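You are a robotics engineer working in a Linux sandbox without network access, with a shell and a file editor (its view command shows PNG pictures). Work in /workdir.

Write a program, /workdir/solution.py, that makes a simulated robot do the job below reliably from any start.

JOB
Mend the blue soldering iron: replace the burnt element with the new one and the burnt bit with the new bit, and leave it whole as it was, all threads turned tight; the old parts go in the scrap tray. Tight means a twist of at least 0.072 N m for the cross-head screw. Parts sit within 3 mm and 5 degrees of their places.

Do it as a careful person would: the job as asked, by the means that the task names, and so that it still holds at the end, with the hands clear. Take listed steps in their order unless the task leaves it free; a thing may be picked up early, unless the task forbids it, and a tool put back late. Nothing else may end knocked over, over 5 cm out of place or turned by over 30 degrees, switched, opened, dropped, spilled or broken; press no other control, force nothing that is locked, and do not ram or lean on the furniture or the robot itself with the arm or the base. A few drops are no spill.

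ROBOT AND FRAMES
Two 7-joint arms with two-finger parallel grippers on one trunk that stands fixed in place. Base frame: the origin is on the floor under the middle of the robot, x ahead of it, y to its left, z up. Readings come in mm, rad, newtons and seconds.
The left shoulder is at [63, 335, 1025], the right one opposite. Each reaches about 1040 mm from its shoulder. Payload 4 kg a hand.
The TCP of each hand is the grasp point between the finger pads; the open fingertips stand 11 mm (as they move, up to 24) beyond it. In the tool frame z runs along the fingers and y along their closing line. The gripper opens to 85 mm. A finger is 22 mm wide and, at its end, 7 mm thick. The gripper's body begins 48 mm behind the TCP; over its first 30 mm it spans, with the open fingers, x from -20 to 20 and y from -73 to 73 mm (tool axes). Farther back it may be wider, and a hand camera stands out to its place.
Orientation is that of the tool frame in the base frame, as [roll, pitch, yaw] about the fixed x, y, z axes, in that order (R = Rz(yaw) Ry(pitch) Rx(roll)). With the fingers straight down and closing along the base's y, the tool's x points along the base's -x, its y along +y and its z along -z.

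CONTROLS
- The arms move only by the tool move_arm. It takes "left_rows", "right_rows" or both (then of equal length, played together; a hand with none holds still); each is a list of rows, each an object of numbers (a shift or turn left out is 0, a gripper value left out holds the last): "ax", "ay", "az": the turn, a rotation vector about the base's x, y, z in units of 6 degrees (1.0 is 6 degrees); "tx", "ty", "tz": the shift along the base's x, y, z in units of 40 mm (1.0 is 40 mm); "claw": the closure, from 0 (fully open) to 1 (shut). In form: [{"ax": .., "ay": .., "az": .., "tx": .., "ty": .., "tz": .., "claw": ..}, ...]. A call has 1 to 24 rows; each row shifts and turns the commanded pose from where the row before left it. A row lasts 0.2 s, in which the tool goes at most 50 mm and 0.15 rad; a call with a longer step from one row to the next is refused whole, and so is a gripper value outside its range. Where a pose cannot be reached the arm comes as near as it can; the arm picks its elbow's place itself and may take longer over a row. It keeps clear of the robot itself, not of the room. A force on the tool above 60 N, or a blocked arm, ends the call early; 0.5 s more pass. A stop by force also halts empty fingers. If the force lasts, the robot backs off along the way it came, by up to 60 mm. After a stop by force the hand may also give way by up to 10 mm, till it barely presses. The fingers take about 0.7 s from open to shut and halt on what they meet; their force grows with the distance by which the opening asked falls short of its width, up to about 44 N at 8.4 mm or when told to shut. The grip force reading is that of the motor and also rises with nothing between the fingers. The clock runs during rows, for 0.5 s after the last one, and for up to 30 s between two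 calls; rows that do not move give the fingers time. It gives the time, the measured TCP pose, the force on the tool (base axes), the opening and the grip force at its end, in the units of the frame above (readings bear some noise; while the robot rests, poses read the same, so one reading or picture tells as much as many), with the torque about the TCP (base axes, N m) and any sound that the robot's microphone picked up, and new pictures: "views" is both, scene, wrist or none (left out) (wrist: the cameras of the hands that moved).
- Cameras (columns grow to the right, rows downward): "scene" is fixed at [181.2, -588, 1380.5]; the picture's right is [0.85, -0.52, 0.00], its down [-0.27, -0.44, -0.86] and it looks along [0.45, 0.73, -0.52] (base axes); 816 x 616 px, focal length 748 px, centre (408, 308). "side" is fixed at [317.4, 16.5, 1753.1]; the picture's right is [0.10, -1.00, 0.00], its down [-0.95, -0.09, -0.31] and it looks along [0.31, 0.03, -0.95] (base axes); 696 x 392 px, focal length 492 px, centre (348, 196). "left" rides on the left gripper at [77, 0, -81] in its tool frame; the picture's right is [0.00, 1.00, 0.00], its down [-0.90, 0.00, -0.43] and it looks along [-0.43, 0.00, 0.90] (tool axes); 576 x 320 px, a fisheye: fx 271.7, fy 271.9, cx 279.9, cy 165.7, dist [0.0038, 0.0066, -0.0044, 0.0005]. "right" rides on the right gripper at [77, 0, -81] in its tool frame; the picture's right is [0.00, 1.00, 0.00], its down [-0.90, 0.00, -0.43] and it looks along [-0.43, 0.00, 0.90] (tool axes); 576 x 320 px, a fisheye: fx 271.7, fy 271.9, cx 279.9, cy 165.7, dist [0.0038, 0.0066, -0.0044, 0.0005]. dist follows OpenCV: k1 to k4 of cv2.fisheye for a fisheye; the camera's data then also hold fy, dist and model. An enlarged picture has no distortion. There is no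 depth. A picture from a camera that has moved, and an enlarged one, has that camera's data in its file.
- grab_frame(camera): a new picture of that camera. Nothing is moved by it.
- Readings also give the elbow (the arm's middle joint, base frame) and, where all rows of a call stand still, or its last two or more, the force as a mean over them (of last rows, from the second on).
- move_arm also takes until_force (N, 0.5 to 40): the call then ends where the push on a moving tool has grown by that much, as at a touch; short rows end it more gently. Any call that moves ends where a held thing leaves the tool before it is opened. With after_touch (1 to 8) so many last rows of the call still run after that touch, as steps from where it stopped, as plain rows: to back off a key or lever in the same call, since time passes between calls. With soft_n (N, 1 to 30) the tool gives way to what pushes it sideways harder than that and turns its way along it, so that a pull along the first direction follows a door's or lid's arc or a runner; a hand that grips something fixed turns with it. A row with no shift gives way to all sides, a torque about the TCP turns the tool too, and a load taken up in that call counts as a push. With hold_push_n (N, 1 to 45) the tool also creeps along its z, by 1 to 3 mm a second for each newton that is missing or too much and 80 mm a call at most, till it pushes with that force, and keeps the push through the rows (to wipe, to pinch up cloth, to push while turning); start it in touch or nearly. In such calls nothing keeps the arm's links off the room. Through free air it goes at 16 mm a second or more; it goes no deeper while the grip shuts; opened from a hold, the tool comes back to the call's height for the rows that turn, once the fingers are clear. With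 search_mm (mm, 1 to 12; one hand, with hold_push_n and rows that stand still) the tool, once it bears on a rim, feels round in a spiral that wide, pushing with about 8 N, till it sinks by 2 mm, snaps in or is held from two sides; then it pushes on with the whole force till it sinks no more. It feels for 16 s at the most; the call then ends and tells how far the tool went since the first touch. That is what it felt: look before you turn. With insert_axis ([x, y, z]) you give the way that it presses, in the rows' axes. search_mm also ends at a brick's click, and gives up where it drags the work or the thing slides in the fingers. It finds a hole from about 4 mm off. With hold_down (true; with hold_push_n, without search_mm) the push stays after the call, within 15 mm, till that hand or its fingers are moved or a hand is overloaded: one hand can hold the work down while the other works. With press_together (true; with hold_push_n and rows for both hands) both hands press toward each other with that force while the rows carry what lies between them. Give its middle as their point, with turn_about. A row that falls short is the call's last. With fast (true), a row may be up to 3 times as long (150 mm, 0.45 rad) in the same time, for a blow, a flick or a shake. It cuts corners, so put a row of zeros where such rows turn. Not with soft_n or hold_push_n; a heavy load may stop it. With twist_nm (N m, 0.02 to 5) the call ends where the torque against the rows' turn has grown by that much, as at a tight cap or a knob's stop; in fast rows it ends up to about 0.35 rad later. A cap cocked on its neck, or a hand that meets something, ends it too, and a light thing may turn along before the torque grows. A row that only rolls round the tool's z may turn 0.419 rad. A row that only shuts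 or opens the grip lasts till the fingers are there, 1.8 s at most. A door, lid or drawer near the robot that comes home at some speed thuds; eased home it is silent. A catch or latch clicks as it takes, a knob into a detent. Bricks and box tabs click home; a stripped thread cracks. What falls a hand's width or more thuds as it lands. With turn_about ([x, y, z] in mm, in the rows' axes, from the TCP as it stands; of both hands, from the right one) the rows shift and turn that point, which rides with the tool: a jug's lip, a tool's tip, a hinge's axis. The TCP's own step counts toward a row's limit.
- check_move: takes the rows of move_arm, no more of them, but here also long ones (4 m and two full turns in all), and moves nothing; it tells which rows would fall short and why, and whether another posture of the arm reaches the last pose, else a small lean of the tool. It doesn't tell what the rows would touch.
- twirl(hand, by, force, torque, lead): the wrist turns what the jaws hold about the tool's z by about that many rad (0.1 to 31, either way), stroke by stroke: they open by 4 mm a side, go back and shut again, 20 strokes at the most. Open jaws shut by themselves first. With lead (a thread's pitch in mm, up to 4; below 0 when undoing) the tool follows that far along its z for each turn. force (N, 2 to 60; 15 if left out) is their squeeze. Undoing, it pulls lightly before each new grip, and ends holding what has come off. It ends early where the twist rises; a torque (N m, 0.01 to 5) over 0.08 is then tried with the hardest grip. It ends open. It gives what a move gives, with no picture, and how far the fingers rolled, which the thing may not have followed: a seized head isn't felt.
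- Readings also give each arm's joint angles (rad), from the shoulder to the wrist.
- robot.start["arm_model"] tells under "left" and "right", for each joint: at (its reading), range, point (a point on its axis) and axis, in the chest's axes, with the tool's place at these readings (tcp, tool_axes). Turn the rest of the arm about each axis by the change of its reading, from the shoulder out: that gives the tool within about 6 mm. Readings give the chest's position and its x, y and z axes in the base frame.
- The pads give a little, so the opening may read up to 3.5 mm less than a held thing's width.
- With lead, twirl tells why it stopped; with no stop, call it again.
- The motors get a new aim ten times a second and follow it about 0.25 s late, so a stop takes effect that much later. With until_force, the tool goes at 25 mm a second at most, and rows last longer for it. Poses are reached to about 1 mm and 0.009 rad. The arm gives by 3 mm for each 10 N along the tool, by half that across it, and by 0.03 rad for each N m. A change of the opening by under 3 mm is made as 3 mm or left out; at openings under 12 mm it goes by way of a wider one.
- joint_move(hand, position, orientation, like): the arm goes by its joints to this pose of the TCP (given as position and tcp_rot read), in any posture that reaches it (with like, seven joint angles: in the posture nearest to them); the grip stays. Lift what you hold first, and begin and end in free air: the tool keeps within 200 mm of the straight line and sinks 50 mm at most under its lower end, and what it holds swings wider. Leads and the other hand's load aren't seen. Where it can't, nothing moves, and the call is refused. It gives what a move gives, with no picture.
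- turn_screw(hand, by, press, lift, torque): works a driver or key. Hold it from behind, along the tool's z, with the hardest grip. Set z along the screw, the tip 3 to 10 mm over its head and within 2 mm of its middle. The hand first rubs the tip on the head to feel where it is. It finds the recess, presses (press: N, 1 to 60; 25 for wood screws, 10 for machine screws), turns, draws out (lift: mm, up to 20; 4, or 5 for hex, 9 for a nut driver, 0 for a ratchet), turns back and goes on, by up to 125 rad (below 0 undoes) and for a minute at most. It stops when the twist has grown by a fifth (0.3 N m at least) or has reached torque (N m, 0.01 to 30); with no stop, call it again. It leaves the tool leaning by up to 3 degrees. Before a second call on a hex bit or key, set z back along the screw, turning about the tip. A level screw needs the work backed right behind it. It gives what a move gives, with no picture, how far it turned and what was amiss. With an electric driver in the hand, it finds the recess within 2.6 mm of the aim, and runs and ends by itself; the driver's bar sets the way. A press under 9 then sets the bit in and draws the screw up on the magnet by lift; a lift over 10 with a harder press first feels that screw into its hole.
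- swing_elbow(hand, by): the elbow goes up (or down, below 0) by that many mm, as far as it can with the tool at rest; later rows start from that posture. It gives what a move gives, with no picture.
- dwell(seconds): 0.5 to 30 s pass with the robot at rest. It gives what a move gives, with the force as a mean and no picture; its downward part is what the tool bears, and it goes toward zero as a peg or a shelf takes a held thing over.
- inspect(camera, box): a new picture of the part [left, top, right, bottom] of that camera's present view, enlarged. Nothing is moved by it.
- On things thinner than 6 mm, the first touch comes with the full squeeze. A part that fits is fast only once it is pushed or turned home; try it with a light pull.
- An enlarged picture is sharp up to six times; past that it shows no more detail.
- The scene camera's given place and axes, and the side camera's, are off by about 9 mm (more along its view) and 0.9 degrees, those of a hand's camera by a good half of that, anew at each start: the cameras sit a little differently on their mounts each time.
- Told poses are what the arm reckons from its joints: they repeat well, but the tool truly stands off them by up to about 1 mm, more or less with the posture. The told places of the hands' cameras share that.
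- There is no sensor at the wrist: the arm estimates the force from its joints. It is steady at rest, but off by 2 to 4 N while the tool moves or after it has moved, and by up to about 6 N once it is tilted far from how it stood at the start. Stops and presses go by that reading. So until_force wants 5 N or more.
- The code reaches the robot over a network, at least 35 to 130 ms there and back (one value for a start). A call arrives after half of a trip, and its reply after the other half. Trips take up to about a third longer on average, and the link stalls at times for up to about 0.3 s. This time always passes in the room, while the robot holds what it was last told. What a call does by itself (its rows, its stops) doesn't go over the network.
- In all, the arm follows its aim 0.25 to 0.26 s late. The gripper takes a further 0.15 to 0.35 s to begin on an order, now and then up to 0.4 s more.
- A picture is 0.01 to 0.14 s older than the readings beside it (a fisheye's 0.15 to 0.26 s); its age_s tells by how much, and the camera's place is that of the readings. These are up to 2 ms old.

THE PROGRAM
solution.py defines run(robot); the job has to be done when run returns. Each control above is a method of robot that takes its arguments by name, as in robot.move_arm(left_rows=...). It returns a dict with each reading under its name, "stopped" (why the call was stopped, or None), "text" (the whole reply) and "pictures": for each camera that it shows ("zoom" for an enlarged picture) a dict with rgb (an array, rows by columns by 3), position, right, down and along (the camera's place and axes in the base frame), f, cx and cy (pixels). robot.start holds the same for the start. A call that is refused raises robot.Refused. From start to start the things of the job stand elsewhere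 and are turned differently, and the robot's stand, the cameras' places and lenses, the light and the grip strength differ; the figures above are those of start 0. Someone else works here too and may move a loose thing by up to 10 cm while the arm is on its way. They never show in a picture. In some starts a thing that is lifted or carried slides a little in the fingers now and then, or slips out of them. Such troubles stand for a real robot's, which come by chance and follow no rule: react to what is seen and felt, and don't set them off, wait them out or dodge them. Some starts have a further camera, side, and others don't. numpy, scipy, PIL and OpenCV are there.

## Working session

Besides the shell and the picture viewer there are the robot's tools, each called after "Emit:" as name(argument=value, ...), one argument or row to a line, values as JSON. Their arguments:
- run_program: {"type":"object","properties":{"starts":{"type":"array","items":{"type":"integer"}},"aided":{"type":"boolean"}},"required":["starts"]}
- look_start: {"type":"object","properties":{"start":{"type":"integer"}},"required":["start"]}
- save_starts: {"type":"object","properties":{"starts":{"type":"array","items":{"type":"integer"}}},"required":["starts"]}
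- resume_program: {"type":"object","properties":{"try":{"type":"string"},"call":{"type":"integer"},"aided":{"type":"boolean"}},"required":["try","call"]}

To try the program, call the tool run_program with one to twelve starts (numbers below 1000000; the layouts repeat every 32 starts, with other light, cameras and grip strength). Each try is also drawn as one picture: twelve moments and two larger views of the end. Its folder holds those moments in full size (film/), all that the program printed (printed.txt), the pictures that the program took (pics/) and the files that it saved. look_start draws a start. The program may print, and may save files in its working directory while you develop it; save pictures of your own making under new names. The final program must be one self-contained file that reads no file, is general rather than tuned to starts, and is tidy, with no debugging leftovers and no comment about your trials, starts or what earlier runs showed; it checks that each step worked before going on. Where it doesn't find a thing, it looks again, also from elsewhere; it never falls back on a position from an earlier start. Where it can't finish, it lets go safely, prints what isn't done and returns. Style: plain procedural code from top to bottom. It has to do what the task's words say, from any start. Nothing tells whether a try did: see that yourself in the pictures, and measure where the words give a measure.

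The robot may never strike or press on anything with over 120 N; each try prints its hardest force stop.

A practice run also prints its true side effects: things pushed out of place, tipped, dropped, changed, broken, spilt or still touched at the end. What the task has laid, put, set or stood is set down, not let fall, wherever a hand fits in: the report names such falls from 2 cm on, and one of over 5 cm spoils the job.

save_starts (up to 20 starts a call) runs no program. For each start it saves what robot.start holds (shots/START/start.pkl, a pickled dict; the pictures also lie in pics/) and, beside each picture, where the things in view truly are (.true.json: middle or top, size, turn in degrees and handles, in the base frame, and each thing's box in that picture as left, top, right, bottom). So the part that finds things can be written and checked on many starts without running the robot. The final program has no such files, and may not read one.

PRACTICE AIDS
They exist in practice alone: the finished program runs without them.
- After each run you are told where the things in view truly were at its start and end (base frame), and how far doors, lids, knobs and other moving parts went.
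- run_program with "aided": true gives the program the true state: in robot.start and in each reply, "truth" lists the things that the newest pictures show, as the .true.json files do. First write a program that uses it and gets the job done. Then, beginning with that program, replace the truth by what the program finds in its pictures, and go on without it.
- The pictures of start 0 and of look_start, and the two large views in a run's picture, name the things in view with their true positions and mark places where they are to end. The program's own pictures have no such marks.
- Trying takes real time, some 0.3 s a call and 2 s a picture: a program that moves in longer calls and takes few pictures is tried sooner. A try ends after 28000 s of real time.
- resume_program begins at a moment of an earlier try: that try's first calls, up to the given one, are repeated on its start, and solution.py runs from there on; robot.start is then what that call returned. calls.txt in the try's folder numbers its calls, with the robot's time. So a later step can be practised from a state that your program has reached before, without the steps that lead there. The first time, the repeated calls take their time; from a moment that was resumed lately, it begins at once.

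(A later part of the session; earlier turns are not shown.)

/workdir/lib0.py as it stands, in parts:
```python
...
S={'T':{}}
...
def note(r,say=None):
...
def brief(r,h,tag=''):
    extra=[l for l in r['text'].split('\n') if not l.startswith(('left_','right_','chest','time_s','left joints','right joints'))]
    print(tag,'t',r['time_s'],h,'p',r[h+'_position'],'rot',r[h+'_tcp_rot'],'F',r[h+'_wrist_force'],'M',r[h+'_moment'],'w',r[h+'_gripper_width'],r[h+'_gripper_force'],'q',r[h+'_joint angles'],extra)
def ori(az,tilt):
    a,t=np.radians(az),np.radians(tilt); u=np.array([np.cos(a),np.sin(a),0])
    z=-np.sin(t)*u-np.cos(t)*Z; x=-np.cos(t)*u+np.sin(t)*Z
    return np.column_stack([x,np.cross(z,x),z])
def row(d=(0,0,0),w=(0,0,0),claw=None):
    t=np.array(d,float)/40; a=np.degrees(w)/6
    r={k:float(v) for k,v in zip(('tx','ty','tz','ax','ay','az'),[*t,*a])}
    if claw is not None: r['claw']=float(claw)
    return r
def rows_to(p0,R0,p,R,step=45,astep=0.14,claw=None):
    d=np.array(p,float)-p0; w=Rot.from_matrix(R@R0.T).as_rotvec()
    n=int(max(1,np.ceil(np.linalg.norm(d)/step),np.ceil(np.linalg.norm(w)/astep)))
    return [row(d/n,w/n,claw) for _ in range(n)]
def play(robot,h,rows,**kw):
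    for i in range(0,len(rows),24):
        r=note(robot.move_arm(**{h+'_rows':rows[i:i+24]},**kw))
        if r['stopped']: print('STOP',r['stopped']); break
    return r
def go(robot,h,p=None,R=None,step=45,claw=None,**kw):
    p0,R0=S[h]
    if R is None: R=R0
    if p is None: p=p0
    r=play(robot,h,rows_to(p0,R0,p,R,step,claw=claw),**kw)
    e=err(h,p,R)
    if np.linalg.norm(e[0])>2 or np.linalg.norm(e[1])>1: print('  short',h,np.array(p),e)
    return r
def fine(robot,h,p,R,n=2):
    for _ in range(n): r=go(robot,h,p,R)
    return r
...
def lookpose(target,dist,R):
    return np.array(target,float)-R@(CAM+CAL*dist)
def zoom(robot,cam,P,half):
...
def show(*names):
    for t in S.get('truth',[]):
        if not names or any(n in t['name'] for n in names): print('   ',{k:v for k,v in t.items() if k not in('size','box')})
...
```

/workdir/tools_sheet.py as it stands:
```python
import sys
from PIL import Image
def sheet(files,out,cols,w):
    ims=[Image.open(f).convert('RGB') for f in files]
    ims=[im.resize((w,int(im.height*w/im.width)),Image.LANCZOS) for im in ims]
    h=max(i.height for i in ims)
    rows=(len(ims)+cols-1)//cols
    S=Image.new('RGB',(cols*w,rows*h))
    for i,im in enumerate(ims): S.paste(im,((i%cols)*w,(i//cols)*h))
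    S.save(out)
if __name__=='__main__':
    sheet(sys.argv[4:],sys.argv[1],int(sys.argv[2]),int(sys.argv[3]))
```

Emit:
resume_program(
  try="runs/005_start0",
  call=43,
  aided=true,
)

```text
start 0: the program ran to its end; ended at 129 s after 11 calls; force stops 0; side effects: bay screwdriver is still touched; picture: runs/007_start0/film.png
truly, at the start (base frame, mm): new element middle [552.0, 212.0, 789.0], turned 19.0 degrees; new bit middle [655.0, 275.0, 777.0], turned -89.0 degrees; cross-head screw middle [636.0, 101.0, 882.0], turned -90.0 degrees; cross-head screw middle [603.0, 120.0, 882.0], turned -90.0 degrees; burnt element middle [625.0, 120.0, 918.0], turned -90.0 degrees; burnt bit middle [625.0, 120.0, 977.0], turned -90.0 degrees; iron scrap top [656.0, -192.0, 744.0], turned -108.0 degrees
truly, at the end (base frame, mm): new element middle [552.0, 212.0, 789.0], turned 19.0 degrees; new bit middle [655.0, 275.0, 777.0], turned -89.0 degrees; cross-head screw middle [636.0, 101.0, 882.0], turned -90.0 degrees; cross-head screw middle [636.0, 139.0, 882.0], turned -90.0 degrees; cross-head screw middle [603.0, 120.0, 882.0], turned -90.0 degrees; burnt element middle [625.0, 120.0, 918.0], turned -90.0 degrees; burnt bit middle [623.0, -165.0, 748.0], turned -74.0 degrees; iron scrap top [656.0, -191.0, 744.0], turned -108.0 degrees; cross screwdriver middle [587.0, 119.0, 844.0], turned -17.0 degrees; screw block middle [726.0, -1.0, 751.0], turned -124.0 degrees; spares block middle [654.0, 320.0, 751.0], turned -89.0 degrees; white mains cord middle [792.0, 292.0, 745.0]; scrap tray middle [656.0, -191.0, 752.0], turned -108.0 degrees; leaflet middle [965.0, 31.0, 873.0], turned -96.0 degrees
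, 891.0]}
    {'name': 'cross-head screw', 'centre': [636.0, 139.0, 882.0], 'yaw': -90.0, 'tilt': 0, 'foot_top_z': [872.0, 891.0]}
    {'name': 'cross-head screw', 'centre': [603.0, 120.0, 882.0], 'yaw': -90.0, 'tilt': 0, 'foot_top_z': [872.0, 891.0]}
    {'name': 'cross screwdriver', 'centre': [600.0, 121.0, 999.0], 'yaw': 1.0, 'tilt': 88, 'foot_top_z': [896.0, 1101.0], 'handles': [[598.0, 121.0, 1055.0]]}
    {'name': 'screw block', 'centre': [726.0, -1.0, 751.0], 'yaw': -124.0, 'tilt': 0, 'foot_top_z': [740.0, 762.0]}
 t 108.0 left p [577.2, 134.4, 935.0] rot [3.005, -0.168, 0.406] F [-0.9, -0.9, -2.7] M [0.01, -0.13, -0.01] w 31.5 44.3 q [0.737, 0.567, 0.581, 1.562, -0.389, 0.904, -0.443] ['turned: 0.0', 'stopped: the bit has slid off the head']
real 75.65713787078857
    {'name': 'cross-head screw', 'centre': [636.0, 101.0, 882.0], 'yaw': -90.0, 'tilt': 0, 'foot_top_z': [872.0, 891.0]}
    {'name': 'cross-head screw', 'centre': [636.0, 139.0, 882.0], 'yaw': -90.0, 'tilt': 0, 'foot_top_z': [872.0, 891.0]}
    {'name': 'cross-head screw', 'centre': [603.0, 120.0, 882.0], 'yaw': -90.0, 'tilt': 0, 'foot_top_z': [872.0, 891.0]}
    {'name': 'cross screwdriver', 'centre': [589.0, 130.0, 878.0], 'yaw': -17.0, 'tilt': 80, 'foot_top_z': [774.0, 982.0], 'handles': [[577.0, 134.0, 933.0]]}
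    {'name': 'screw block', 'centre': [726.0, -1.0, 751.0], 'yaw': -124.0, 'tilt': 0, 'foot_top_z': [740.0, 762.0]}
 t 129.0 left p [567.6, 125.6, 898.7] rot [2.785, -0.281, 1.225] F [-0.7, -1.1, -1.3] M [-0.26, -0.39, 0.11] w 31.5 43.4 q [1.246, 0.764, 1.108, 1.785, -0.656, 0.656, -1.11] ['turned: -0.628', 'stopped: the bit has left its recess']
real 119.6099603176117
    {'name': 'cross-head screw', 'centre': [636.0, 101.0, 882.0], 'yaw': -90.0, 'tilt': 0, 'foot_top_z': [872.0, 891.0]}
    {'name': 'cross-head screw', 'centre': [636.0, 139.0, 882.0], 'yaw': -90.0, 'tilt': 0, 'foot_top_z': [872.0, 891.0]}
    {'name': 'cross-head screw', 'centre': [603.0, 120.0, 882.0], 'yaw': -90.0, 'tilt': 0, 'foot_top_z': [872.0, 891.0]}
    {'name': 'cross screwdriver', 'centre': [587.0, 119.0, 844.0], 'yaw': -17.0, 'tilt': 84, 'foot_top_z': [741.0, 947.0], 'handles': [[568.0, 124.0, 897.0]]}
    {'name': 'screw block', 'centre': [726.0, -1.0, 751.0], 'yaw': -124.0, 'tilt': 0, 'foot_top_z': [740.0, 762.0]}
{'stopped': 'the bit has left its recess', 'time_s': 129.0, 'chest position': [-0.0, -0.0, 1024.7], 'chest axes': [[1.0, 0.0, 0.0], [0.0, 1.0, 0.0], [0.0, 0.0, 1.0]], 'turned': -0.628}
```

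```bash
cd /workdir; ls runs/007_start0/pics/ runs/007_start0/film; python3 tools_sheet.py tmp/a.png 3 500 $(ls runs/007_start0/pics/*zoom.png | tail -3)
```

```text
runs/007_start0/film:
00_66s.png
01_66s.png
02_69s.png
03_69s.png
04_75s.png
05_75s.png
06_108s.png
07_108s.png
08_129s.png
09_129s.png
10_129s.png
11_129s.png

runs/007_start0/pics/:
056_left.json
056_left.png
056_scene.json
056_scene.png
064_zoom.json
064_zoom.png
067_zoom.json
067_zoom.png
070_zoom.json
070_zoom.png
```

View /workdir/tmp/a.png

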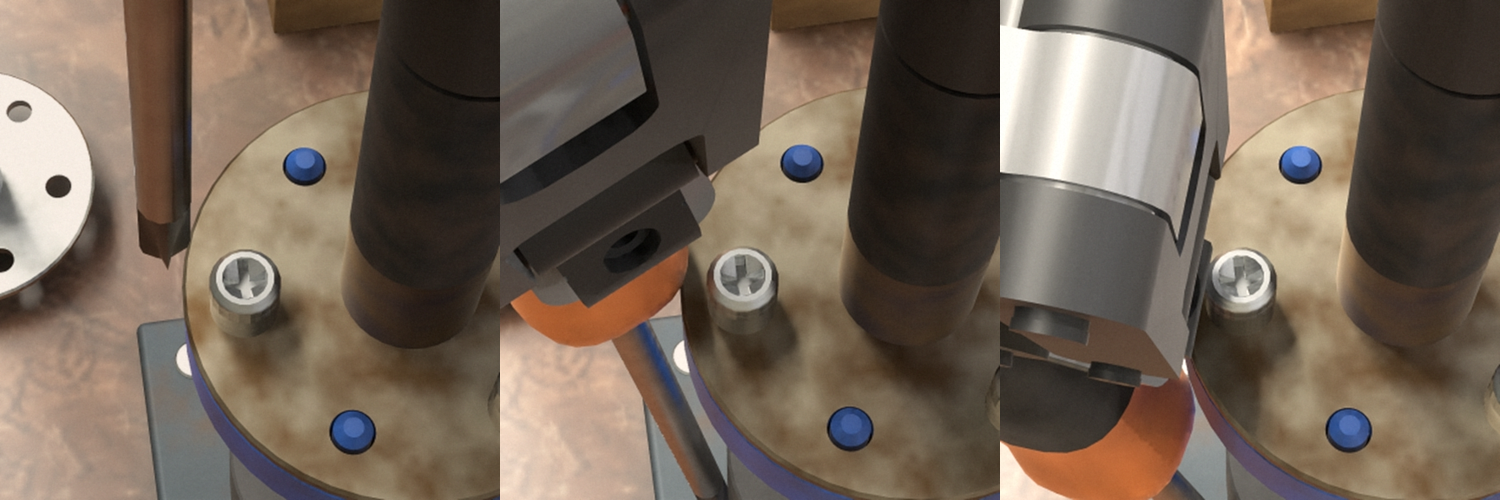

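```bash
cd /workdir; cat > e.py <<'E'
def run(robot):
    note(robot.start)
    t0=time.time()
    I=np.array([625,120,0.])
    sc=np.array([603,120,891.])
    Rr=ori(262,50)
    go(robot,'right',[500,-200,1050],Rr)
    go(robot,'right',lookpose(sc,190,Rr),Rr)
    tip=np.array([-4.9,0.7,161.])
    R=ori(180,0)
    go(robot,'left',sc+[-40,0,110]-R@tip,R)
    go(robot,'left',sc+[-40,0,10]-R@tip,R)
    r=fine(robot,'left',sc+[0,0,6]-R@tip,R); brief(r,'left')
    zoom(robot,'right',sc,30); zoom(robot,'left',sc,30)
    for a in (-6.28,-20):
        r=note(robot.turn_screw(hand='left',by=a,press=10,lift=4,torque=1.0)); brief(r,'left'); print('real',time.time()-t0)
        zoom(robot,'right',sc,30); show('cross-head')
        if r['stopped']: break
E
cat lib0.py e.py > solution.py
```

```text
(no output)
```

Emit:
resume_program(
  try="runs/005_start0",
  call=43,
  aided=true,
)

```text
start 0: the program ran to its end; ended at 135 s after 12 calls; force stops 0; side effects: bay screwdriver is still touched; picture: runs/008_start0/film.png
truly, at the start (base frame, mm): new element middle [552.0, 212.0, 789.0], turned 19.0 degrees; new bit middle [655.0, 275.0, 777.0], turned -89.0 degrees; cross-head screw middle [636.0, 101.0, 882.0], turned -90.0 degrees; cross-head screw middle [603.0, 120.0, 882.0], turned -90.0 degrees; burnt element middle [625.0, 120.0, 918.0], turned -90.0 degrees; burnt bit middle [625.0, 120.0, 977.0], turned -90.0 degrees; iron scrap top [656.0, -192.0, 744.0], turned -108.0 degrees
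truly, at the end (base frame, mm): new element middle [552.0, 212.0, 789.0], turned 19.0 degrees; new bit middle [655.0, 275.0, 777.0], turned -89.0 degrees; cross-head screw middle [636.0, 101.0, 882.0], turned -90.0 degrees; cross-head screw middle [636.0, 139.0, 882.0], turned -90.0 degrees; cross-head screw middle [603.0, 120.0, 883.0], turned 101.0 degrees; burnt element middle [625.0, 120.0, 918.0], turned -90.0 degrees; burnt bit middle [623.0, -165.0, 748.0], turned -74.0 degrees; iron scrap top [656.0, -191.0, 744.0], turned -108.0 degrees; cross screwdriver middle [602.0, 124.0, 997.0], turned 91.0 degrees; screw block middle [726.0, -1.0, 751.0], turned -124.0 degrees; scrap tray middle [656.0, -191.0, 752.0], turned -108.0 degrees; spares block middle [654.0, 320.0, 751.0], turned -89.0 degrees; white mains cord middle [792.0, 292.0, 745.0]; leaflet middle [965.0, 31.0, 873.0], turned -96.0 degrees
 t 79.5 left p [608.7, 120.4, 1058.8] rot [-3.138, 0.002, -0.004] F [-1.2, -0.9, -2.6] M [0.03, -0.22, 0.06] w 31.5 43.4 q [0.559, 0.731, 0.52, 0.792, -0.337, 1.684, -0.188] []
 t 118.4 left p [601.2, 120.6, 1051.1] rot [3.138, -0.03, 1.776] F [0.5, -0.2, -1.6] M [-0.05, -0.13, 0.05] w 31.5 44.3 q [0.415, 0.696, 0.087, 0.833, -0.028, 1.627, -2.128] ['turned: -6.248']
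real 88.00715565681458
    {'name': 'cross-head screw', 'centre': [636.0, 101.0, 882.0], 'yaw': -90.0, 'tilt': 0, 'foot_top_z': [872.0, 891.0]}
    {'name': 'cross-head screw', 'centre': [636.0, 139.0, 882.0], 'yaw': -90.0, 'tilt': 0, 'foot_top_z': [872.0, 891.0]}
    {'name': 'cross-head screw', 'centre': [603.0, 120.0, 883.0], 'yaw': -164.0, 'tilt': 0, 'foot_top_z': [873.0, 892.0]}
 t 134.7 left p [601.8, 120.9, 1051.7] rot [3.141, -0.032, 1.705] F [-0.7, -1.0, -2.4] M [-0.09, -0.29, -0.03] w 31.2 43.8 q [0.44, 0.698, 0.152, 0.829, -0.07, 1.632, -2.033] ['turned: 0.0', 'stopped: the bit has found no recess']
real 114.74597454071045
    {'name': 'cross-head screw', 'centre': [636.0, 101.0, 882.0], 'yaw': -90.0, 'tilt': 0, 'foot_top_z': [872.0, 891.0]}
    {'name': 'cross-head screw', 'centre': [636.0, 139.0, 882.0], 'yaw': -90.0, 'tilt': 0, 'foot_top_z': [872.0, 891.0]}
    {'name': 'cross-head screw', 'centre': [603.0, 120.0, 883.0], 'yaw': 101.0, 'tilt': 0, 'foot_top_z': [874.0, 893.0]}
```

```bash
cd /workdir; d=$(ls -d runs/* | tail -1); python3 tools_sheet.py tmp/a.png 4 450 $(ls $d/pics/*zoom.png | tail -4)
```

```text
(no output)
```

View /workdir/tmp/a.png

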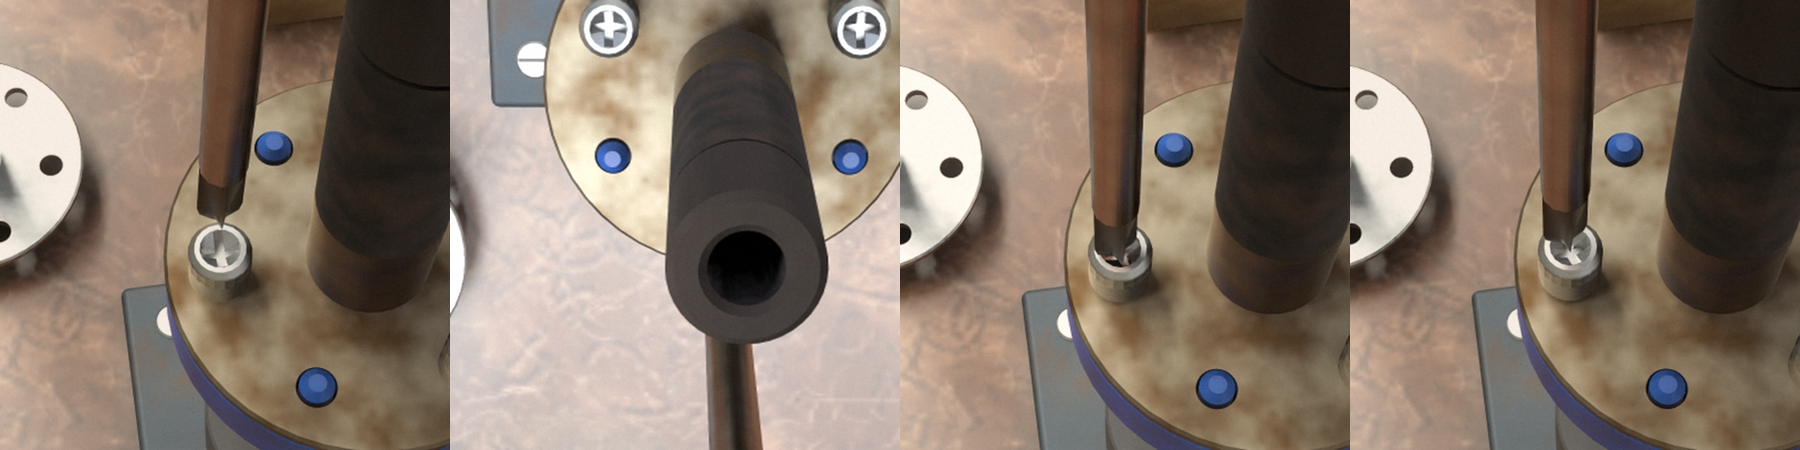

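```bash
cd /workdir; cat > e.py <<'E'
tip=np.array([-4.9,0.7,161.])
def tipnow():
    return S['left'][0]+S['left'][1]@tip
def b2(r,tag):
    print(tag,r['time_s'],'tip',tipnow(),'F',r['left_wrist_force'],'M',r['left_moment'],'q7',r['left_joint angles'][6],r['stopped'] or '')
def sy():
    for t in S['truth']:
        if t['name']=='cross-head screw' and t['centre'][0]<615: print('    screw',t['centre'],t['yaw'],t['tilt'],t['foot_top_z'])
def spin(robot,ang,dz,n,**kw):
    return play(robot,'left',[row((0,0,dz/n),(0,0,ang/n))]*n,turn_about=[float(v) for v in S['left'][1]@tip],**kw)
def run(robot):
    note(robot.start)
    t0=time.time()
    sc=np.array([603,120,891.])
    Rr=ori(255,75)
    go(robot,'right',[500,-200,1050],Rr)
    go(robot,'right',lookpose(sc,230,Rr),Rr)
    R=ori(24,0)
    go(robot,'left',R=ori(100,0))
    go(robot,'left',sc+[-40,0,110]-R@tip,R)
    go(robot,'left',sc+[-40,0,10]-R@tip,R)
    r=fine(robot,'left',sc+[0,0,4]-R@tip,R); b2(r,'over')
    zoom(robot,'right',sc,25); sy()
    for k in range(5):
        r=play(robot,'left',[row((0,0,-2))]); b2(r,'down')
    zoom(robot,'right',sc,25); sy()
    for k in range(6):
        r=spin(robot,np.radians(15),0,2); b2(r,'turn')
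    zoom(robot,'right',sc,25); sy()
    r=spin(robot,np.pi,0.4,8,fast=True); b2(r,'fast')
    zoom(robot,'right',sc,25); sy()
    for k in range(3):
        r=play(robot,'left',[row((0,0,8))]); b2(r,'up')
        r=spin(robot,-1.5*np.pi,0,12,fast=True); b2(r,'back')
        r=play(robot,'left',[row((0,0,-4))]*2); b2(r,'down')
        r=spin(robot,1.5*np.pi,0.6,12,fast=True); b2(r,'fast')
        zoom(robot,'right',sc,25); sy()
    print('real',time.time()-t0)
E
cat lib0.py e.py > solution.py
```

```text
(no output)
```

Emit:
resume_program(
  try="runs/005_start0",
  call=43,
  aided=true,
)

```text
start 0: the program ran to its end; ended at 134 s after 38 calls; force stops 0; side effects: bay screwdriver is still touched; picture: runs/009_start0/film.png
truly, at the start (base frame, mm): new element middle [552.0, 212.0, 789.0], turned 19.0 degrees; new bit middle [655.0, 275.0, 777.0], turned -89.0 degrees; cross-head screw middle [636.0, 101.0, 882.0], turned -90.0 degrees; cross-head screw middle [603.0, 120.0, 882.0], turned -90.0 degrees; burnt element middle [625.0, 120.0, 918.0], turned -90.0 degrees; burnt bit middle [625.0, 120.0, 977.0], turned -90.0 degrees; iron scrap top [656.0, -192.0, 744.0], turned -108.0 degrees
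truly, at the end (base frame, mm): new element middle [552.0, 212.0, 789.0], turned 19.0 degrees; new bit middle [655.0, 275.0, 777.0], turned -89.0 degrees; cross-head screw middle [636.0, 101.0, 882.0], turned -90.0 degrees; cross-head screw middle [636.0, 139.0, 882.0], turned -90.0 degrees; cross-head screw middle [603.0, 120.0, 884.0], turned 110.0 degrees; burnt element middle [625.0, 120.0, 918.0], turned -90.0 degrees; burnt bit middle [623.0, -165.0, 748.0], turned -74.0 degrees; iron scrap top [656.0, -191.0, 744.0], turned -108.0 degrees; cross screwdriver middle [601.0, 126.0, 993.0], turned 106.0 degrees; screw block middle [726.0, -1.0, 751.0], turned -124.0 degrees; scrap tray middle [656.0, -191.0, 752.0], turned -108.0 degrees; spares block middle [654.0, 320.0, 751.0], turned -89.0 degrees; white mains cord middle [792.0, 292.0, 745.0]; leaflet middle [965.0, 31.0, 873.0], turned -96.0 degrees
 tip [603.88 121.   892.21] F [-0.3, -0.3, -2.1] M [-0.14, -0.07, 0.12] q7 2.356 
down 84.7 tip [603.78 121.   890.51] F [-0.5, 0.0, -1.6] M [-0.1, -0.08, 0.05] q7 2.356 
down 85.6 tip [602.56 121.03 889.49] F [-1.2, -0.2, 1.0] M [-0.13, 0.13, 0.08] q7 2.356 
down 86.4 tip [601.77 120.8  888.99] F [-1.0, -0.6, 1.6] M [-0.04, 0.14, 0.12] q7 2.356 
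down 87.2 tip [601.96 120.63 888.99] F [-1.4, -0.2, 4.7] M [-0.06, 0.18, 0.19] q7 2.354 
    screw [603.0, 120.0, 882.0] -90.0 0 [872.0, 891.0]
turn 88.4 tip [601.74 120.66 888.9 ] F [-1.9, -0.7, 7.0] M [-0.3, 0.04, -0.05] q7 2.114 
turn 89.4 tip [601.63 120.08 888.88] F [-2.8, -1.5, 7.2] M [0.0, 0.03, -0.02] q7 1.866 
turn 90.5 tip [601.59 119.88 889.18] F [-2.2, -0.9, 6.2] M [-0.33, -0.07, -0.01] q7 1.635 
turn 91.5 tip [601.91 119.52 888.77] F [-1.1, -2.0, 4.0] M [-0.49, 0.0, 0.15] q7 1.391 
turn 92.6 tip [601.67 119.47 888.09] F [-2.2, -0.8, 5.3] M [-0.51, -0.18, 0.08] q7 1.147 
turn 93.6 tip [602.03 118.9  888.07] F [-2.0, -2.1, 5.3] M [-0.38, -0.24, -0.03] q7 0.901 
    screw [603.0, 120.0, 882.0] -70.0 0 [873.0, 892.0]
fast 97.3 tip [603.59 120.76 888.61] F [-1.4, 1.1, 4.8] M [-0.16, -0.22, -0.06] q7 -1.988 
    screw [603.0, 120.0, 882.0] 110.0 0 [873.0, 892.0]
up 98.3 tip [602.85 119.83 893.1 ] F [-1.6, -0.3, -3.0] M [-0.08, -0.36, -0.06] q7 -1.993 
back 103.2 tip [602.78 119.78 893.7 ] F [-0.9, -0.9, -1.5] M [-0.23, -0.25, -0.07] q7 2.136 
down 104.3 tip [602.27 120.67 888.54] F [-1.9, 0.3, 4.7] M [0.11, -0.25, 0.14] q7 2.129 
fast 109.4 tip [603.66 120.46 889.14] F [-0.1, 0.2, 4.1] M [-0.11, -0.4, 0.09] q7 -2.025 
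    screw [603.0, 120.0, 883.0] 20.0 0 [874.0, 893.0]
up 110.4 tip [600.67 120.23 892.7 ] F [-0.4, 1.0, -2.0] M [-0.44, 0.01, -0.11] q7 -2.028 
back 115.5 tip [602.15 120.29 892.91] F [0.2, 2.0, -3.0] M [-0.57, 0.09, -0.01] q7 2.1 
down 116.5 tip [602.14 120.33 888.62] F [0.0, 1.8, 3.3] M [-0.46, 0.08, 0.12] q7 2.094 
fast 121.5 tip [604.11 118.89 885.87] F [1.4, -1.1, 0.5] M [-0.61, -0.08, 0.03] q7 -2.073 
    screw [603.0, 120.0, 883.0] -160.0 0 [874.0, 893.0]
up 122.5 tip [602.14 122.09 893.4 ] F [-1.3, 0.2, -2.3] M [-0.03, -0.18, -0.09] q7 -2.079 
back 127.5 tip [602.66 121.54 892.79] F [-0.5, -0.2, -1.1] M [-0.14, -0.11, 0.09] q7 2.122 
down 128.5 tip [603.17 121.09 885.8 ] F [-1.4, -1.7, 0.4] M [0.0, -0.29, 0.1] q7 2.115 
fast 133.5 tip [603.62 119.55 886.33] F [0.8, -2.1, 4.2] M [-0.31, 0.02, 0.0] q7 -2.046 
    screw [603.0, 120.0, 884.0] 110.0 0 [875.0, 894.0]
real 116.03616642951965
```

```bash
cd /workdir; d=$(ls -d runs/* | tail -1); cat $d/printed.txt; python3 tools_sheet.py tmp/a.png 4 400 $(ls $d/pics/*zoom.png | tail -8)
```

```text
over 82.9 tip [603.58 121.3  894.31] F [-0.5, -0.5, -2.2] M [0.03, -0.22, -0.01] q7 2.356 
    screw [603.0, 120.0, 882.0] -90.0 0 [872.0, 891.0]
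down 83.8 tip [603.88 121.   892.21] F [-0.3, -0.3, -2.1] M [-0.14, -0.07, 0.12] q7 2.356 
down 84.7 tip [603.78 121.   890.51] F [-0.5, 0.0, -1.6] M [-0.1, -0.08, 0.05] q7 2.356 
down 85.6 tip [602.56 121.03 889.49] F [-1.2, -0.2, 1.0] M [-0.13, 0.13, 0.08] q7 2.356 
down 86.4 tip [601.77 120.8  888.99] F [-1.0, -0.6, 1.6] M [-0.04, 0.14, 0.12] q7 2.356 
down 87.2 tip [601.96 120.63 888.99] F [-1.4, -0.2, 4.7] M [-0.06, 0.18, 0.19] q7 2.354 
    screw [603.0, 120.0, 882.0] -90.0 0 [872.0, 891.0]
turn 88.4 tip [601.74 120.66 888.9 ] F [-1.9, -0.7, 7.0] M [-0.3, 0.04, -0.05] q7 2.114 
turn 89.4 tip [601.63 120.08 888.88] F [-2.8, -1.5, 7.2] M [0.0, 0.03, -0.02] q7 1.866 
turn 90.5 tip [601.59 119.88 889.18] F [-2.2, -0.9, 6.2] M [-0.33, -0.07, -0.01] q7 1.635 
turn 91.5 tip [601.91 119.52 888.77] F [-1.1, -2.0, 4.0] M [-0.49, 0.0, 0.15] q7 1.391 
turn 92.6 tip [601.67 119.47 888.09] F [-2.2, -0.8, 5.3] M [-0.51, -0.18, 0.08] q7 1.147 
turn 93.6 tip [602.03 118.9  888.07] F [-2.0, -2.1, 5.3] M [-0.38, -0.24, -0.03] q7 0.901 
    screw [603.0, 120.0, 882.0] -70.0 0 [873.0, 892.0]
fast 97.3 tip [603.59 120.76 888.61] F [-1.4, 1.1, 4.8] M [-0.16, -0.22, -0.06] q7 -1.988 
    screw [603.0, 120.0, 882.0] 110.0 0 [873.0, 892.0]
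up 98.3 tip [602.85 119.83 893.1 ] F [-1.6, -0.3, -3.0] M [-0.08, -0.36, -0.06] q7 -1.993 
back 103.2 tip [602.78 119.78 893.7 ] F [-0.9, -0.9, -1.5] M [-0.23, -0.25, -0.07] q7 2.136 
down 104.3 tip [602.27 120.67 888.54] F [-1.9, 0.3, 4.7] M [0.11, -0.25, 0.14] q7 2.129 
fast 109.4 tip [603.66 120.46 889.14] F [-0.1, 0.2, 4.1] M [-0.11, -0.4, 0.09] q7 -2.025 
    screw [603.0, 120.0, 883.0] 20.0 0 [874.0, 893.0]
up 110.4 tip [600.67 120.23 892.7 ] F [-0.4, 1.0, -2.0] M [-0.44, 0.01, -0.11] q7 -2.028 
back 115.5 tip [602.15 120.29 892.91] F [0.2, 2.0, -3.0] M [-0.57, 0.09, -0.01] q7 2.1 
down 116.5 tip [602.14 120.33 888.62] F [0.0, 1.8, 3.3] M [-0.46, 0.08, 0.12] q7 2.094 
fast 121.5 tip [604.11 118.89 885.87] F [1.4, -1.1, 0.5] M [-0.61, -0.08, 0.03] q7 -2.073 
    screw [603.0, 120.0, 883.0] -160.0 0 [874.0, 893.0]
up 122.5 tip [602.14 122.09 893.4 ] F [-1.3, 0.2, -2.3] M [-0.03, -0.18, -0.09] q7 -2.079 
back 127.5 tip [602.66 121.54 892.79] F [-0.5, -0.2, -1.1] M [-0.14, -0.11, 0.09] q7 2.122 
down 128.5 tip [603.17 121.09 885.8 ] F [-1.4, -1.7, 0.4] M [0.0, -0.29, 0.1] q7 2.115 
fast 133.5 tip [603.62 119.55 886.33] F [0.8, -2.1, 4.2] M [-0.31, 0.02, 0.0] q7 -2.046 
    screw [603.0, 120.0, 884.0] 110.0 0 [875.0, 894.0]
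real 116.03616642951965
```

View /workdir/tmp/a.png

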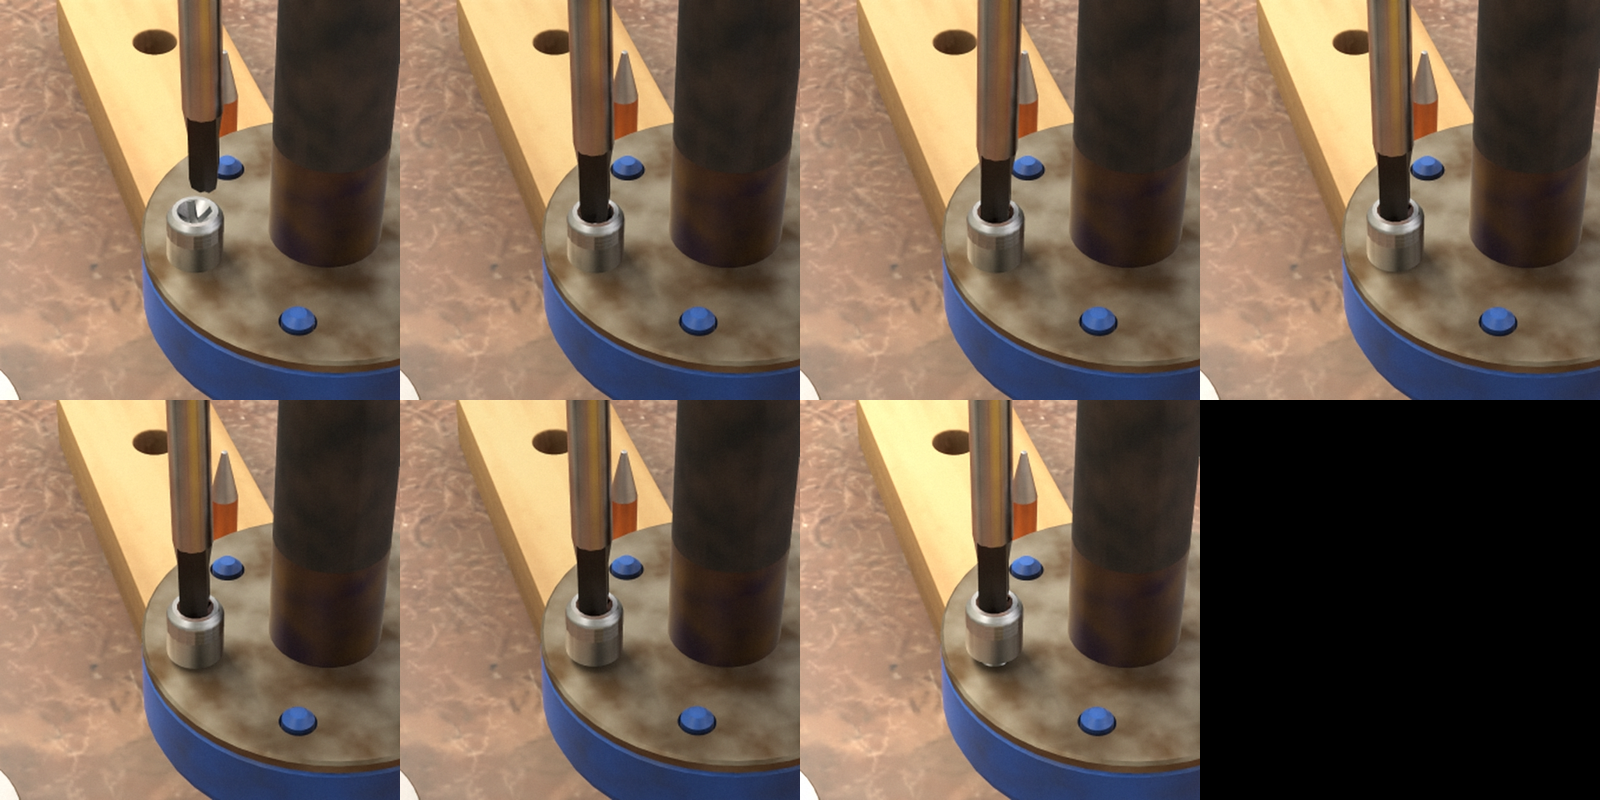

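```bash
cd /workdir; cat > e.py <<'E'
def run(robot):
    note(robot.start)
    print('begin',time.time()%10000)
    D=[]
    def keep(tag,r):
        D.append((tag,{h:(S[h][0].copy(),S[h][1].copy(),S['last'][h+'_gripper_width']) for h in('left','right')},r['pictures'],r.get('truth'),S['last']['left_joint angles'],S['last']['right_joint angles']))
    def both(pl,Rl,pr,Rr,claw=None):
        a=rows_to(*S['left'],pl,Rl); b=rows_to(*S['right'],pr,Rr); n=max(len(a),len(b))
        def mk(h,p,R):
            return [row((np.array(p)-S[h][0])/n,Rot.from_matrix(R@S[h][1].T).as_rotvec()/n,claw)]*n
        r=note(robot.move_arm(left_rows=mk('left',pl,Rl),right_rows=mk('right',pr,Rr)))
        return note(robot.dwell(seconds=0.5))
    def shots(tag,box=(120,6,440,320)):
        for h in('left','right'):
            keep((tag,h),robot.inspect(camera=h,box=list(box)))
    both([450,330,1150],ori(80,0),[450,-300,1150],ori(280,0))
    both([480,280,1080],ori(170,0),[480,-230,1080],ori(190,0)); shots('survey')
    for h in('left','right'): keep(('frame',h),robot.grab_frame(camera=h))
    shots('open',(130,180,430,320))
    both([480,280,1080],ori(170,0),[480,-230,1080],ori(190,0),claw=0.9); note(robot.dwell(seconds=1)); shots('shut',(230,180,330,280))
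    both([480,280,1080],ori(170,0),[480,-230,1080],ori(190,0),claw=0.0)
    both([540,300,1050],ori(170,25),[540,-250,1050],ori(190,25)); shots('survey')
    both([560,330,1050],ori(90,25),[560,-280,1050],ori(270,25)); shots('survey')
    both([560,300,1050],ori(20,0),[560,-250,1050],ori(340,0)); shots('survey')
    pickle.dump(D,open('D.pkl','wb'))
    print('end',time.time()%10000)
E
cat lib0.py e.py > solution.py
```

```text
(no output)
```

Emit:
run_program(
  starts=[1,5,8,17,20,27],
  aided=true,
)

```text
start 1: the program ran to its end; ended at 26 s after 29 calls; force stops 0; side effects: none; picture: runs/010_start1/film.png
truly, at the start (base frame, mm): new element middle [452.0, 423.0, 760.0], turned 107.0 degrees; new bit middle [620.0, 376.0, 777.0], turned -55.0 degrees; cross-head screw middle [586.0, 101.0, 882.0], turned -90.0 degrees; cross-head screw middle [586.0, 139.0, 882.0], turned -90.0 degrees; cross-head screw middle [553.0, 120.0, 882.0], turned -90.0 degrees; burnt element middle [575.0, 120.0, 918.0], turned -90.0 degrees; burnt bit middle [575.0, 120.0, 977.0], turned -90.0 degrees; iron scrap top [585.0, -230.0, 744.0], turned -90.0 degrees
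truly, at the end (base frame, mm): new element middle [452.0, 423.0, 760.0], turned 107.0 degrees; new bit middle [620.0, 376.0, 777.0], turned -55.0 degrees; cross-head screw middle [586.0, 101.0, 882.0], turned -90.0 degrees; cross-head screw middle [586.0, 139.0, 882.0], turned -90.0 degrees; cross-head screw middle [553.0, 120.0, 882.0], turned -90.0 degrees; burnt element middle [575.0, 120.0, 918.0], turned -90.0 degrees; burnt bit middle [575.0, 120.0, 977.0], turned -90.0 degrees; iron scrap top [585.0, -230.0, 744.0], turned -90.0 degrees; scrap tray middle [585.0, -230.0, 752.0], turned -90.0 degrees; spares block middle [594.0, 413.0, 751.0], turned -55.0 degrees; cross screwdriver middle [470.0, -156.0, 755.0], turned 91.0 degrees; white mains cord middle [742.0, 292.0, 745.0]; screw block middle [699.0, -34.0, 751.0], turned -110.0 degrees
begin 6342.995249032974
end 6378.237336397171

start 5: the program ran to its end; ended at 25 s after 29 calls; force stops 0; side effects: none; picture: runs/010_start5/film.png
truly, at the start (base frame, mm): new element middle [528.0, -9.0, 789.0], turned -20.0 degrees; new bit middle [568.0, 154.0, 777.0], turned -70.0 degrees; cross-head screw middle [636.0, -11.0, 882.0], turned -90.0 degrees; cross-head screw middle [603.0, -30.0, 882.0], turned -90.0 degrees; burnt element middle [625.0, -30.0, 918.0], turned -90.0 degrees; burnt bit middle [625.0, -30.0, 977.0], turned -90.0 degrees; iron scrap top [712.0, -379.0, 744.0], turned -88.0 degrees; cross screwdriver middle [493.0, -269.0, 755.0], turned 53.0 degrees; spares block middle [552.0, 196.0, 751.0], turned -70.0 degrees; screw block middle [625.0, -197.0, 751.0], turned -81.0 degrees
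truly, at the end (base frame, mm): new element middle [528.0, -9.0, 789.0], turned -20.0 degrees; new bit middle [568.0, 154.0, 777.0], turned -70.0 degrees; cross-head screw middle [636.0, -49.0, 882.0], turned -90.0 degrees; cross-head screw middle [636.0, -11.0, 882.0], turned -90.0 degrees; cross-head screw middle [603.0, -30.0, 882.0], turned -90.0 degrees; burnt element middle [625.0, -30.0, 918.0], turned -90.0 degrees; burnt bit middle [625.0, -30.0, 977.0], turned -90.0 degrees; iron scrap top [712.0, -379.0, 744.0], turned -88.0 degrees; cross screwdriver middle [493.0, -269.0, 755.0], turned 53.0 degrees; screw block middle [625.0, -197.0, 751.0], turned -81.0 degrees; spares block middle [552.0, 196.0, 751.0], turned -70.0 degrees; scrap tray middle [712.0, -379.0, 752.0], turned -88.0 degrees; white mains cord middle [792.0, 142.0, 745.0]; leaflet middle [935.0, -135.0, 873.0], turned -95.0 degrees
begin 6342.998170375824
end 6377.3356347084045

start 8: the program ran to its end; ended at 25 s after 29 calls; force stops 0; side effects: none; picture: runs/010_start8/film.png
truly, at the start (base frame, mm): new element middle [556.0, 161.0, 789.0], turned -77.0 degrees; new bit middle [604.0, 260.0, 777.0], turned -124.0 degrees; cross-head screw middle [686.0, 51.0, 882.0], turned -90.0 degrees; cross-head screw middle [653.0, 70.0, 882.0], turned -90.0 degrees; burnt element middle [675.0, 70.0, 918.0], turned -90.0 degrees; burnt bit middle [675.0, 70.0, 977.0], turned -90.0 degrees; iron scrap top [704.0, -324.0, 744.0], turned -117.0 degrees
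truly, at the end (base frame, mm): new element middle [556.0, 161.0, 789.0], turned -77.0 degrees; new bit middle [604.0, 260.0, 777.0], turned -124.0 degrees; cross-head screw middle [686.0, 51.0, 882.0], turned -90.0 degrees; cross-head screw middle [686.0, 89.0, 882.0], turned -90.0 degrees; cross-head screw middle [653.0, 70.0, 882.0], turned -90.0 degrees; burnt element middle [675.0, 70.0, 918.0], turned -90.0 degrees; burnt bit middle [675.0, 70.0, 977.0], turned -90.0 degrees; iron scrap top [704.0, -324.0, 744.0], turned -117.0 degrees; spares block middle [629.0, 297.0, 751.0], turned -124.0 degrees; cross screwdriver middle [551.0, -133.0, 755.0], turned 88.0 degrees; scrap tray middle [704.0, -324.0, 752.0], turned -117.0 degrees; screw block middle [681.0, -67.0, 751.0], turned -52.0 degrees; white mains cord middle [842.0, 242.0, 745.0]
begin 6343.001316785812
end 6377.712026357651

start 17: the program ran to its end; ended at 25 s after 29 calls; force stops 0; side effects: none; picture: runs/010_start17/film.png
truly, at the start (base frame, mm): new element middle [525.0, 24.0, 789.0], turned -176.0 degrees; new bit middle [575.0, 121.0, 777.0], turned -125.0 degrees; cross-head screw middle [586.0, -49.0, 882.0], turned -90.0 degrees; cross-head screw middle [586.0, -11.0, 882.0], turned -90.0 degrees; cross-head screw middle [553.0, -30.0, 882.0], turned -90.0 degrees; burnt element middle [575.0, -30.0, 918.0], turned -90.0 degrees; burnt bit middle [575.0, -30.0, 977.0], turned -90.0 degrees; iron scrap top [679.0, -379.0, 744.0], turned -79.0 degrees; spares block middle [601.0, 157.0, 751.0], turned -125.0 degrees
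truly, at the end (base frame, mm): new element middle [525.0, 24.0, 789.0], turned -176.0 degrees; new bit middle [575.0, 121.0, 777.0], turned -125.0 degrees; cross-head screw middle [586.0, -49.0, 882.0], turned -90.0 degrees; cross-head screw middle [586.0, -11.0, 882.0], turned -90.0 degrees; cross-head screw middle [553.0, -30.0, 882.0], turned -90.0 degrees; burnt element middle [575.0, -30.0, 918.0], turned -90.0 degrees; burnt bit middle [575.0, -30.0, 977.0], turned -90.0 degrees; iron scrap top [679.0, -379.0, 744.0], turned -79.0 degrees; cross screwdriver middle [495.0, -258.0, 755.0], turned 108.0 degrees; screw block middle [681.0, -189.0, 751.0], turned -90.0 degrees; spares block middle [601.0, 157.0, 751.0], turned -125.0 degrees; scrap tray middle [679.0, -379.0, 752.0], turned -79.0 degrees; white mains cord middle [742.0, 142.0, 745.0]
begin 6369.886927127838
end 6401.902744054794

start 20: the program ran to its end; ended at 27 s after 29 calls; force stops 0; side effects: none; picture: runs/010_start20/film.png
truly, at the start (base frame, mm): new element middle [597.0, -95.0, 789.0], turned -93.0 degrees; new bit middle [554.0, 59.0, 777.0], turned -51.0 degrees; cross-head screw middle [636.0, -49.0, 882.0], turned -90.0 degrees; cross-head screw middle [636.0, -11.0, 882.0], turned -90.0 degrees; cross-head screw middle [603.0, -30.0, 882.0], turned -90.0 degrees; burnt element middle [625.0, -30.0, 918.0], turned -90.0 degrees; burnt bit middle [625.0, -30.0, 977.0], turned -90.0 degrees; iron scrap top [703.0, -364.0, 744.0], turned -92.0 degrees; spares block middle [525.0, 94.0, 751.0], turned -51.0 degrees
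truly, at the end (base frame, mm): new element middle [597.0, -95.0, 789.0], turned -93.0 degrees; new bit middle [554.0, 59.0, 777.0], turned -51.0 degrees; cross-head screw middle [636.0, -49.0, 882.0], turned -90.0 degrees; cross-head screw middle [636.0, -11.0, 882.0], turned -90.0 degrees; cross-head screw middle [603.0, -30.0, 882.0], turned -90.0 degrees; burnt element middle [625.0, -30.0, 918.0], turned -90.0 degrees; burnt bit middle [625.0, -30.0, 977.0], turned -90.0 degrees; iron scrap top [703.0, -364.0, 744.0], turned -92.0 degrees; cross screwdriver middle [460.0, -138.0, 755.0], turned 106.0 degrees; screw block middle [716.0, -168.0, 751.0], turned -91.0 degrees; scrap tray middle [703.0, -364.0, 752.0], turned -92.0 degrees; spares block middle [525.0, 94.0, 751.0], turned -51.0 degrees; white mains cord middle [792.0, 142.0, 745.0]
begin 6343.011340379715
end 6379.698176860809

start 27: the program ran to its end; ended at 25 s after 29 calls; force stops 0; side effects: none; picture: runs/010_start27/film.png
truly, at the start (base frame, mm): new element middle [500.0, 392.0, 789.0], turned -102.0 degrees; new bit middle [608.0, 345.0, 777.0], turned -118.0 degrees; cross-head screw middle [636.0, 151.0, 882.0], turned -90.0 degrees; cross-head screw middle [636.0, 189.0, 882.0], turned -90.0 degrees; cross-head screw middle [603.0, 170.0, 882.0], turned -90.0 degrees; burnt element middle [625.0, 170.0, 918.0], turned -90.0 degrees; burnt bit middle [625.0, 170.0, 977.0], turned -90.0 degrees; iron scrap top [664.0, -231.0, 744.0], turned -121.0 degrees; cross screwdriver middle [492.0, -87.0, 755.0], turned 79.0 degrees
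truly, at the end (base frame, mm): new element middle [500.0, 392.0, 789.0], turned -102.0 degrees; new bit middle [608.0, 345.0, 777.0], turned -118.0 degrees; cross-head screw middle [636.0, 151.0, 882.0], turned -90.0 degrees; cross-head screw middle [636.0, 189.0, 882.0], turned -90.0 degrees; cross-head screw middle [603.0, 170.0, 882.0], turned -90.0 degrees; burnt element middle [625.0, 170.0, 918.0], turned -90.0 degrees; burnt bit middle [625.0, 170.0, 977.0], turned -90.0 degrees; iron scrap top [664.0, -231.0, 744.0], turned -121.0 degrees; spares block middle [629.0, 385.0, 751.0], turned -118.0 degrees; scrap tray middle [664.0, -231.0, 752.0], turned -121.0 degrees; cross screwdriver middle [492.0, -87.0, 755.0], turned 79.0 degrees; white mains cord middle [792.0, 342.0, 745.0]; screw block middle [746.0, 106.0, 751.0], turned -74.0 degrees
begin 6370.1990168094635
end 6402.472051382065
```

```bash
cd /workdir; tail -1 runs/009_start0/calls.txt; cat > e.py <<'E'
tip=np.array([-4.8,0.7,156.4])
def tipnow():
    return S['left'][0]+S['left'][1]@tip
def b2(r,tag):
    print(tag,r['time_s'],'tip',tipnow(),'F',r['left_wrist_force'],'M',r['left_moment'],'q7',r['left_joint angles'][6],r['stopped'] or '',[l for l in r['text'].split('\n') if 'sound' in l or 'heard' in l])
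def sy():
    for t in S['truth']:
        if t['name']=='cross-head screw' and t['centre'][0]<615: print('    screw',t['centre'],t['yaw'],t['tilt'],t['foot_top_z'])
def spin(robot,ax,ang,dz,n,**kw):
    return play(robot,'left',[row((0,0,dz/n),ax*ang/n)]*n+[row()]*1,turn_about=[float(v) for v in S['left'][1]@tip],**kw)
def run(robot):
    note(robot.start)
    t0=time.time()
    sc=np.array([603,120,893.])
    r=play(robot,'left',[row((0,0,10))]); b2(r,'up')
    L=Rot.from_rotvec(np.radians(6)*np.array([-0.36,-0.93,0])).as_matrix()
    ax=L@Z; print(ax)
    R=L@ori(294,0)
    r=fine(robot,'left',sc+[0,0,2]-R@tip,R); b2(r,'lean')
    for k in range(9):
        r=spin(robot,ax,-1.5*np.pi,0,21,fast=True); b2(r,'back')
        r=play(robot,'left',[row((0,0,-5))]*2); b2(r,'down')
        r=spin(robot,ax,1.5*np.pi,0.6,21,fast=True); b2(r,'fast')
        zoom(robot,'right',sc,25); sy()
        r=play(robot,'left',[row((0,0,10))]); b2(r,'up')
    zoom(robot,'right',sc,25); sy()
    print('real',time.time()-t0)
E
cat lib0.py e.py > solution.py
```

```text
81 133.7 s inspect
```

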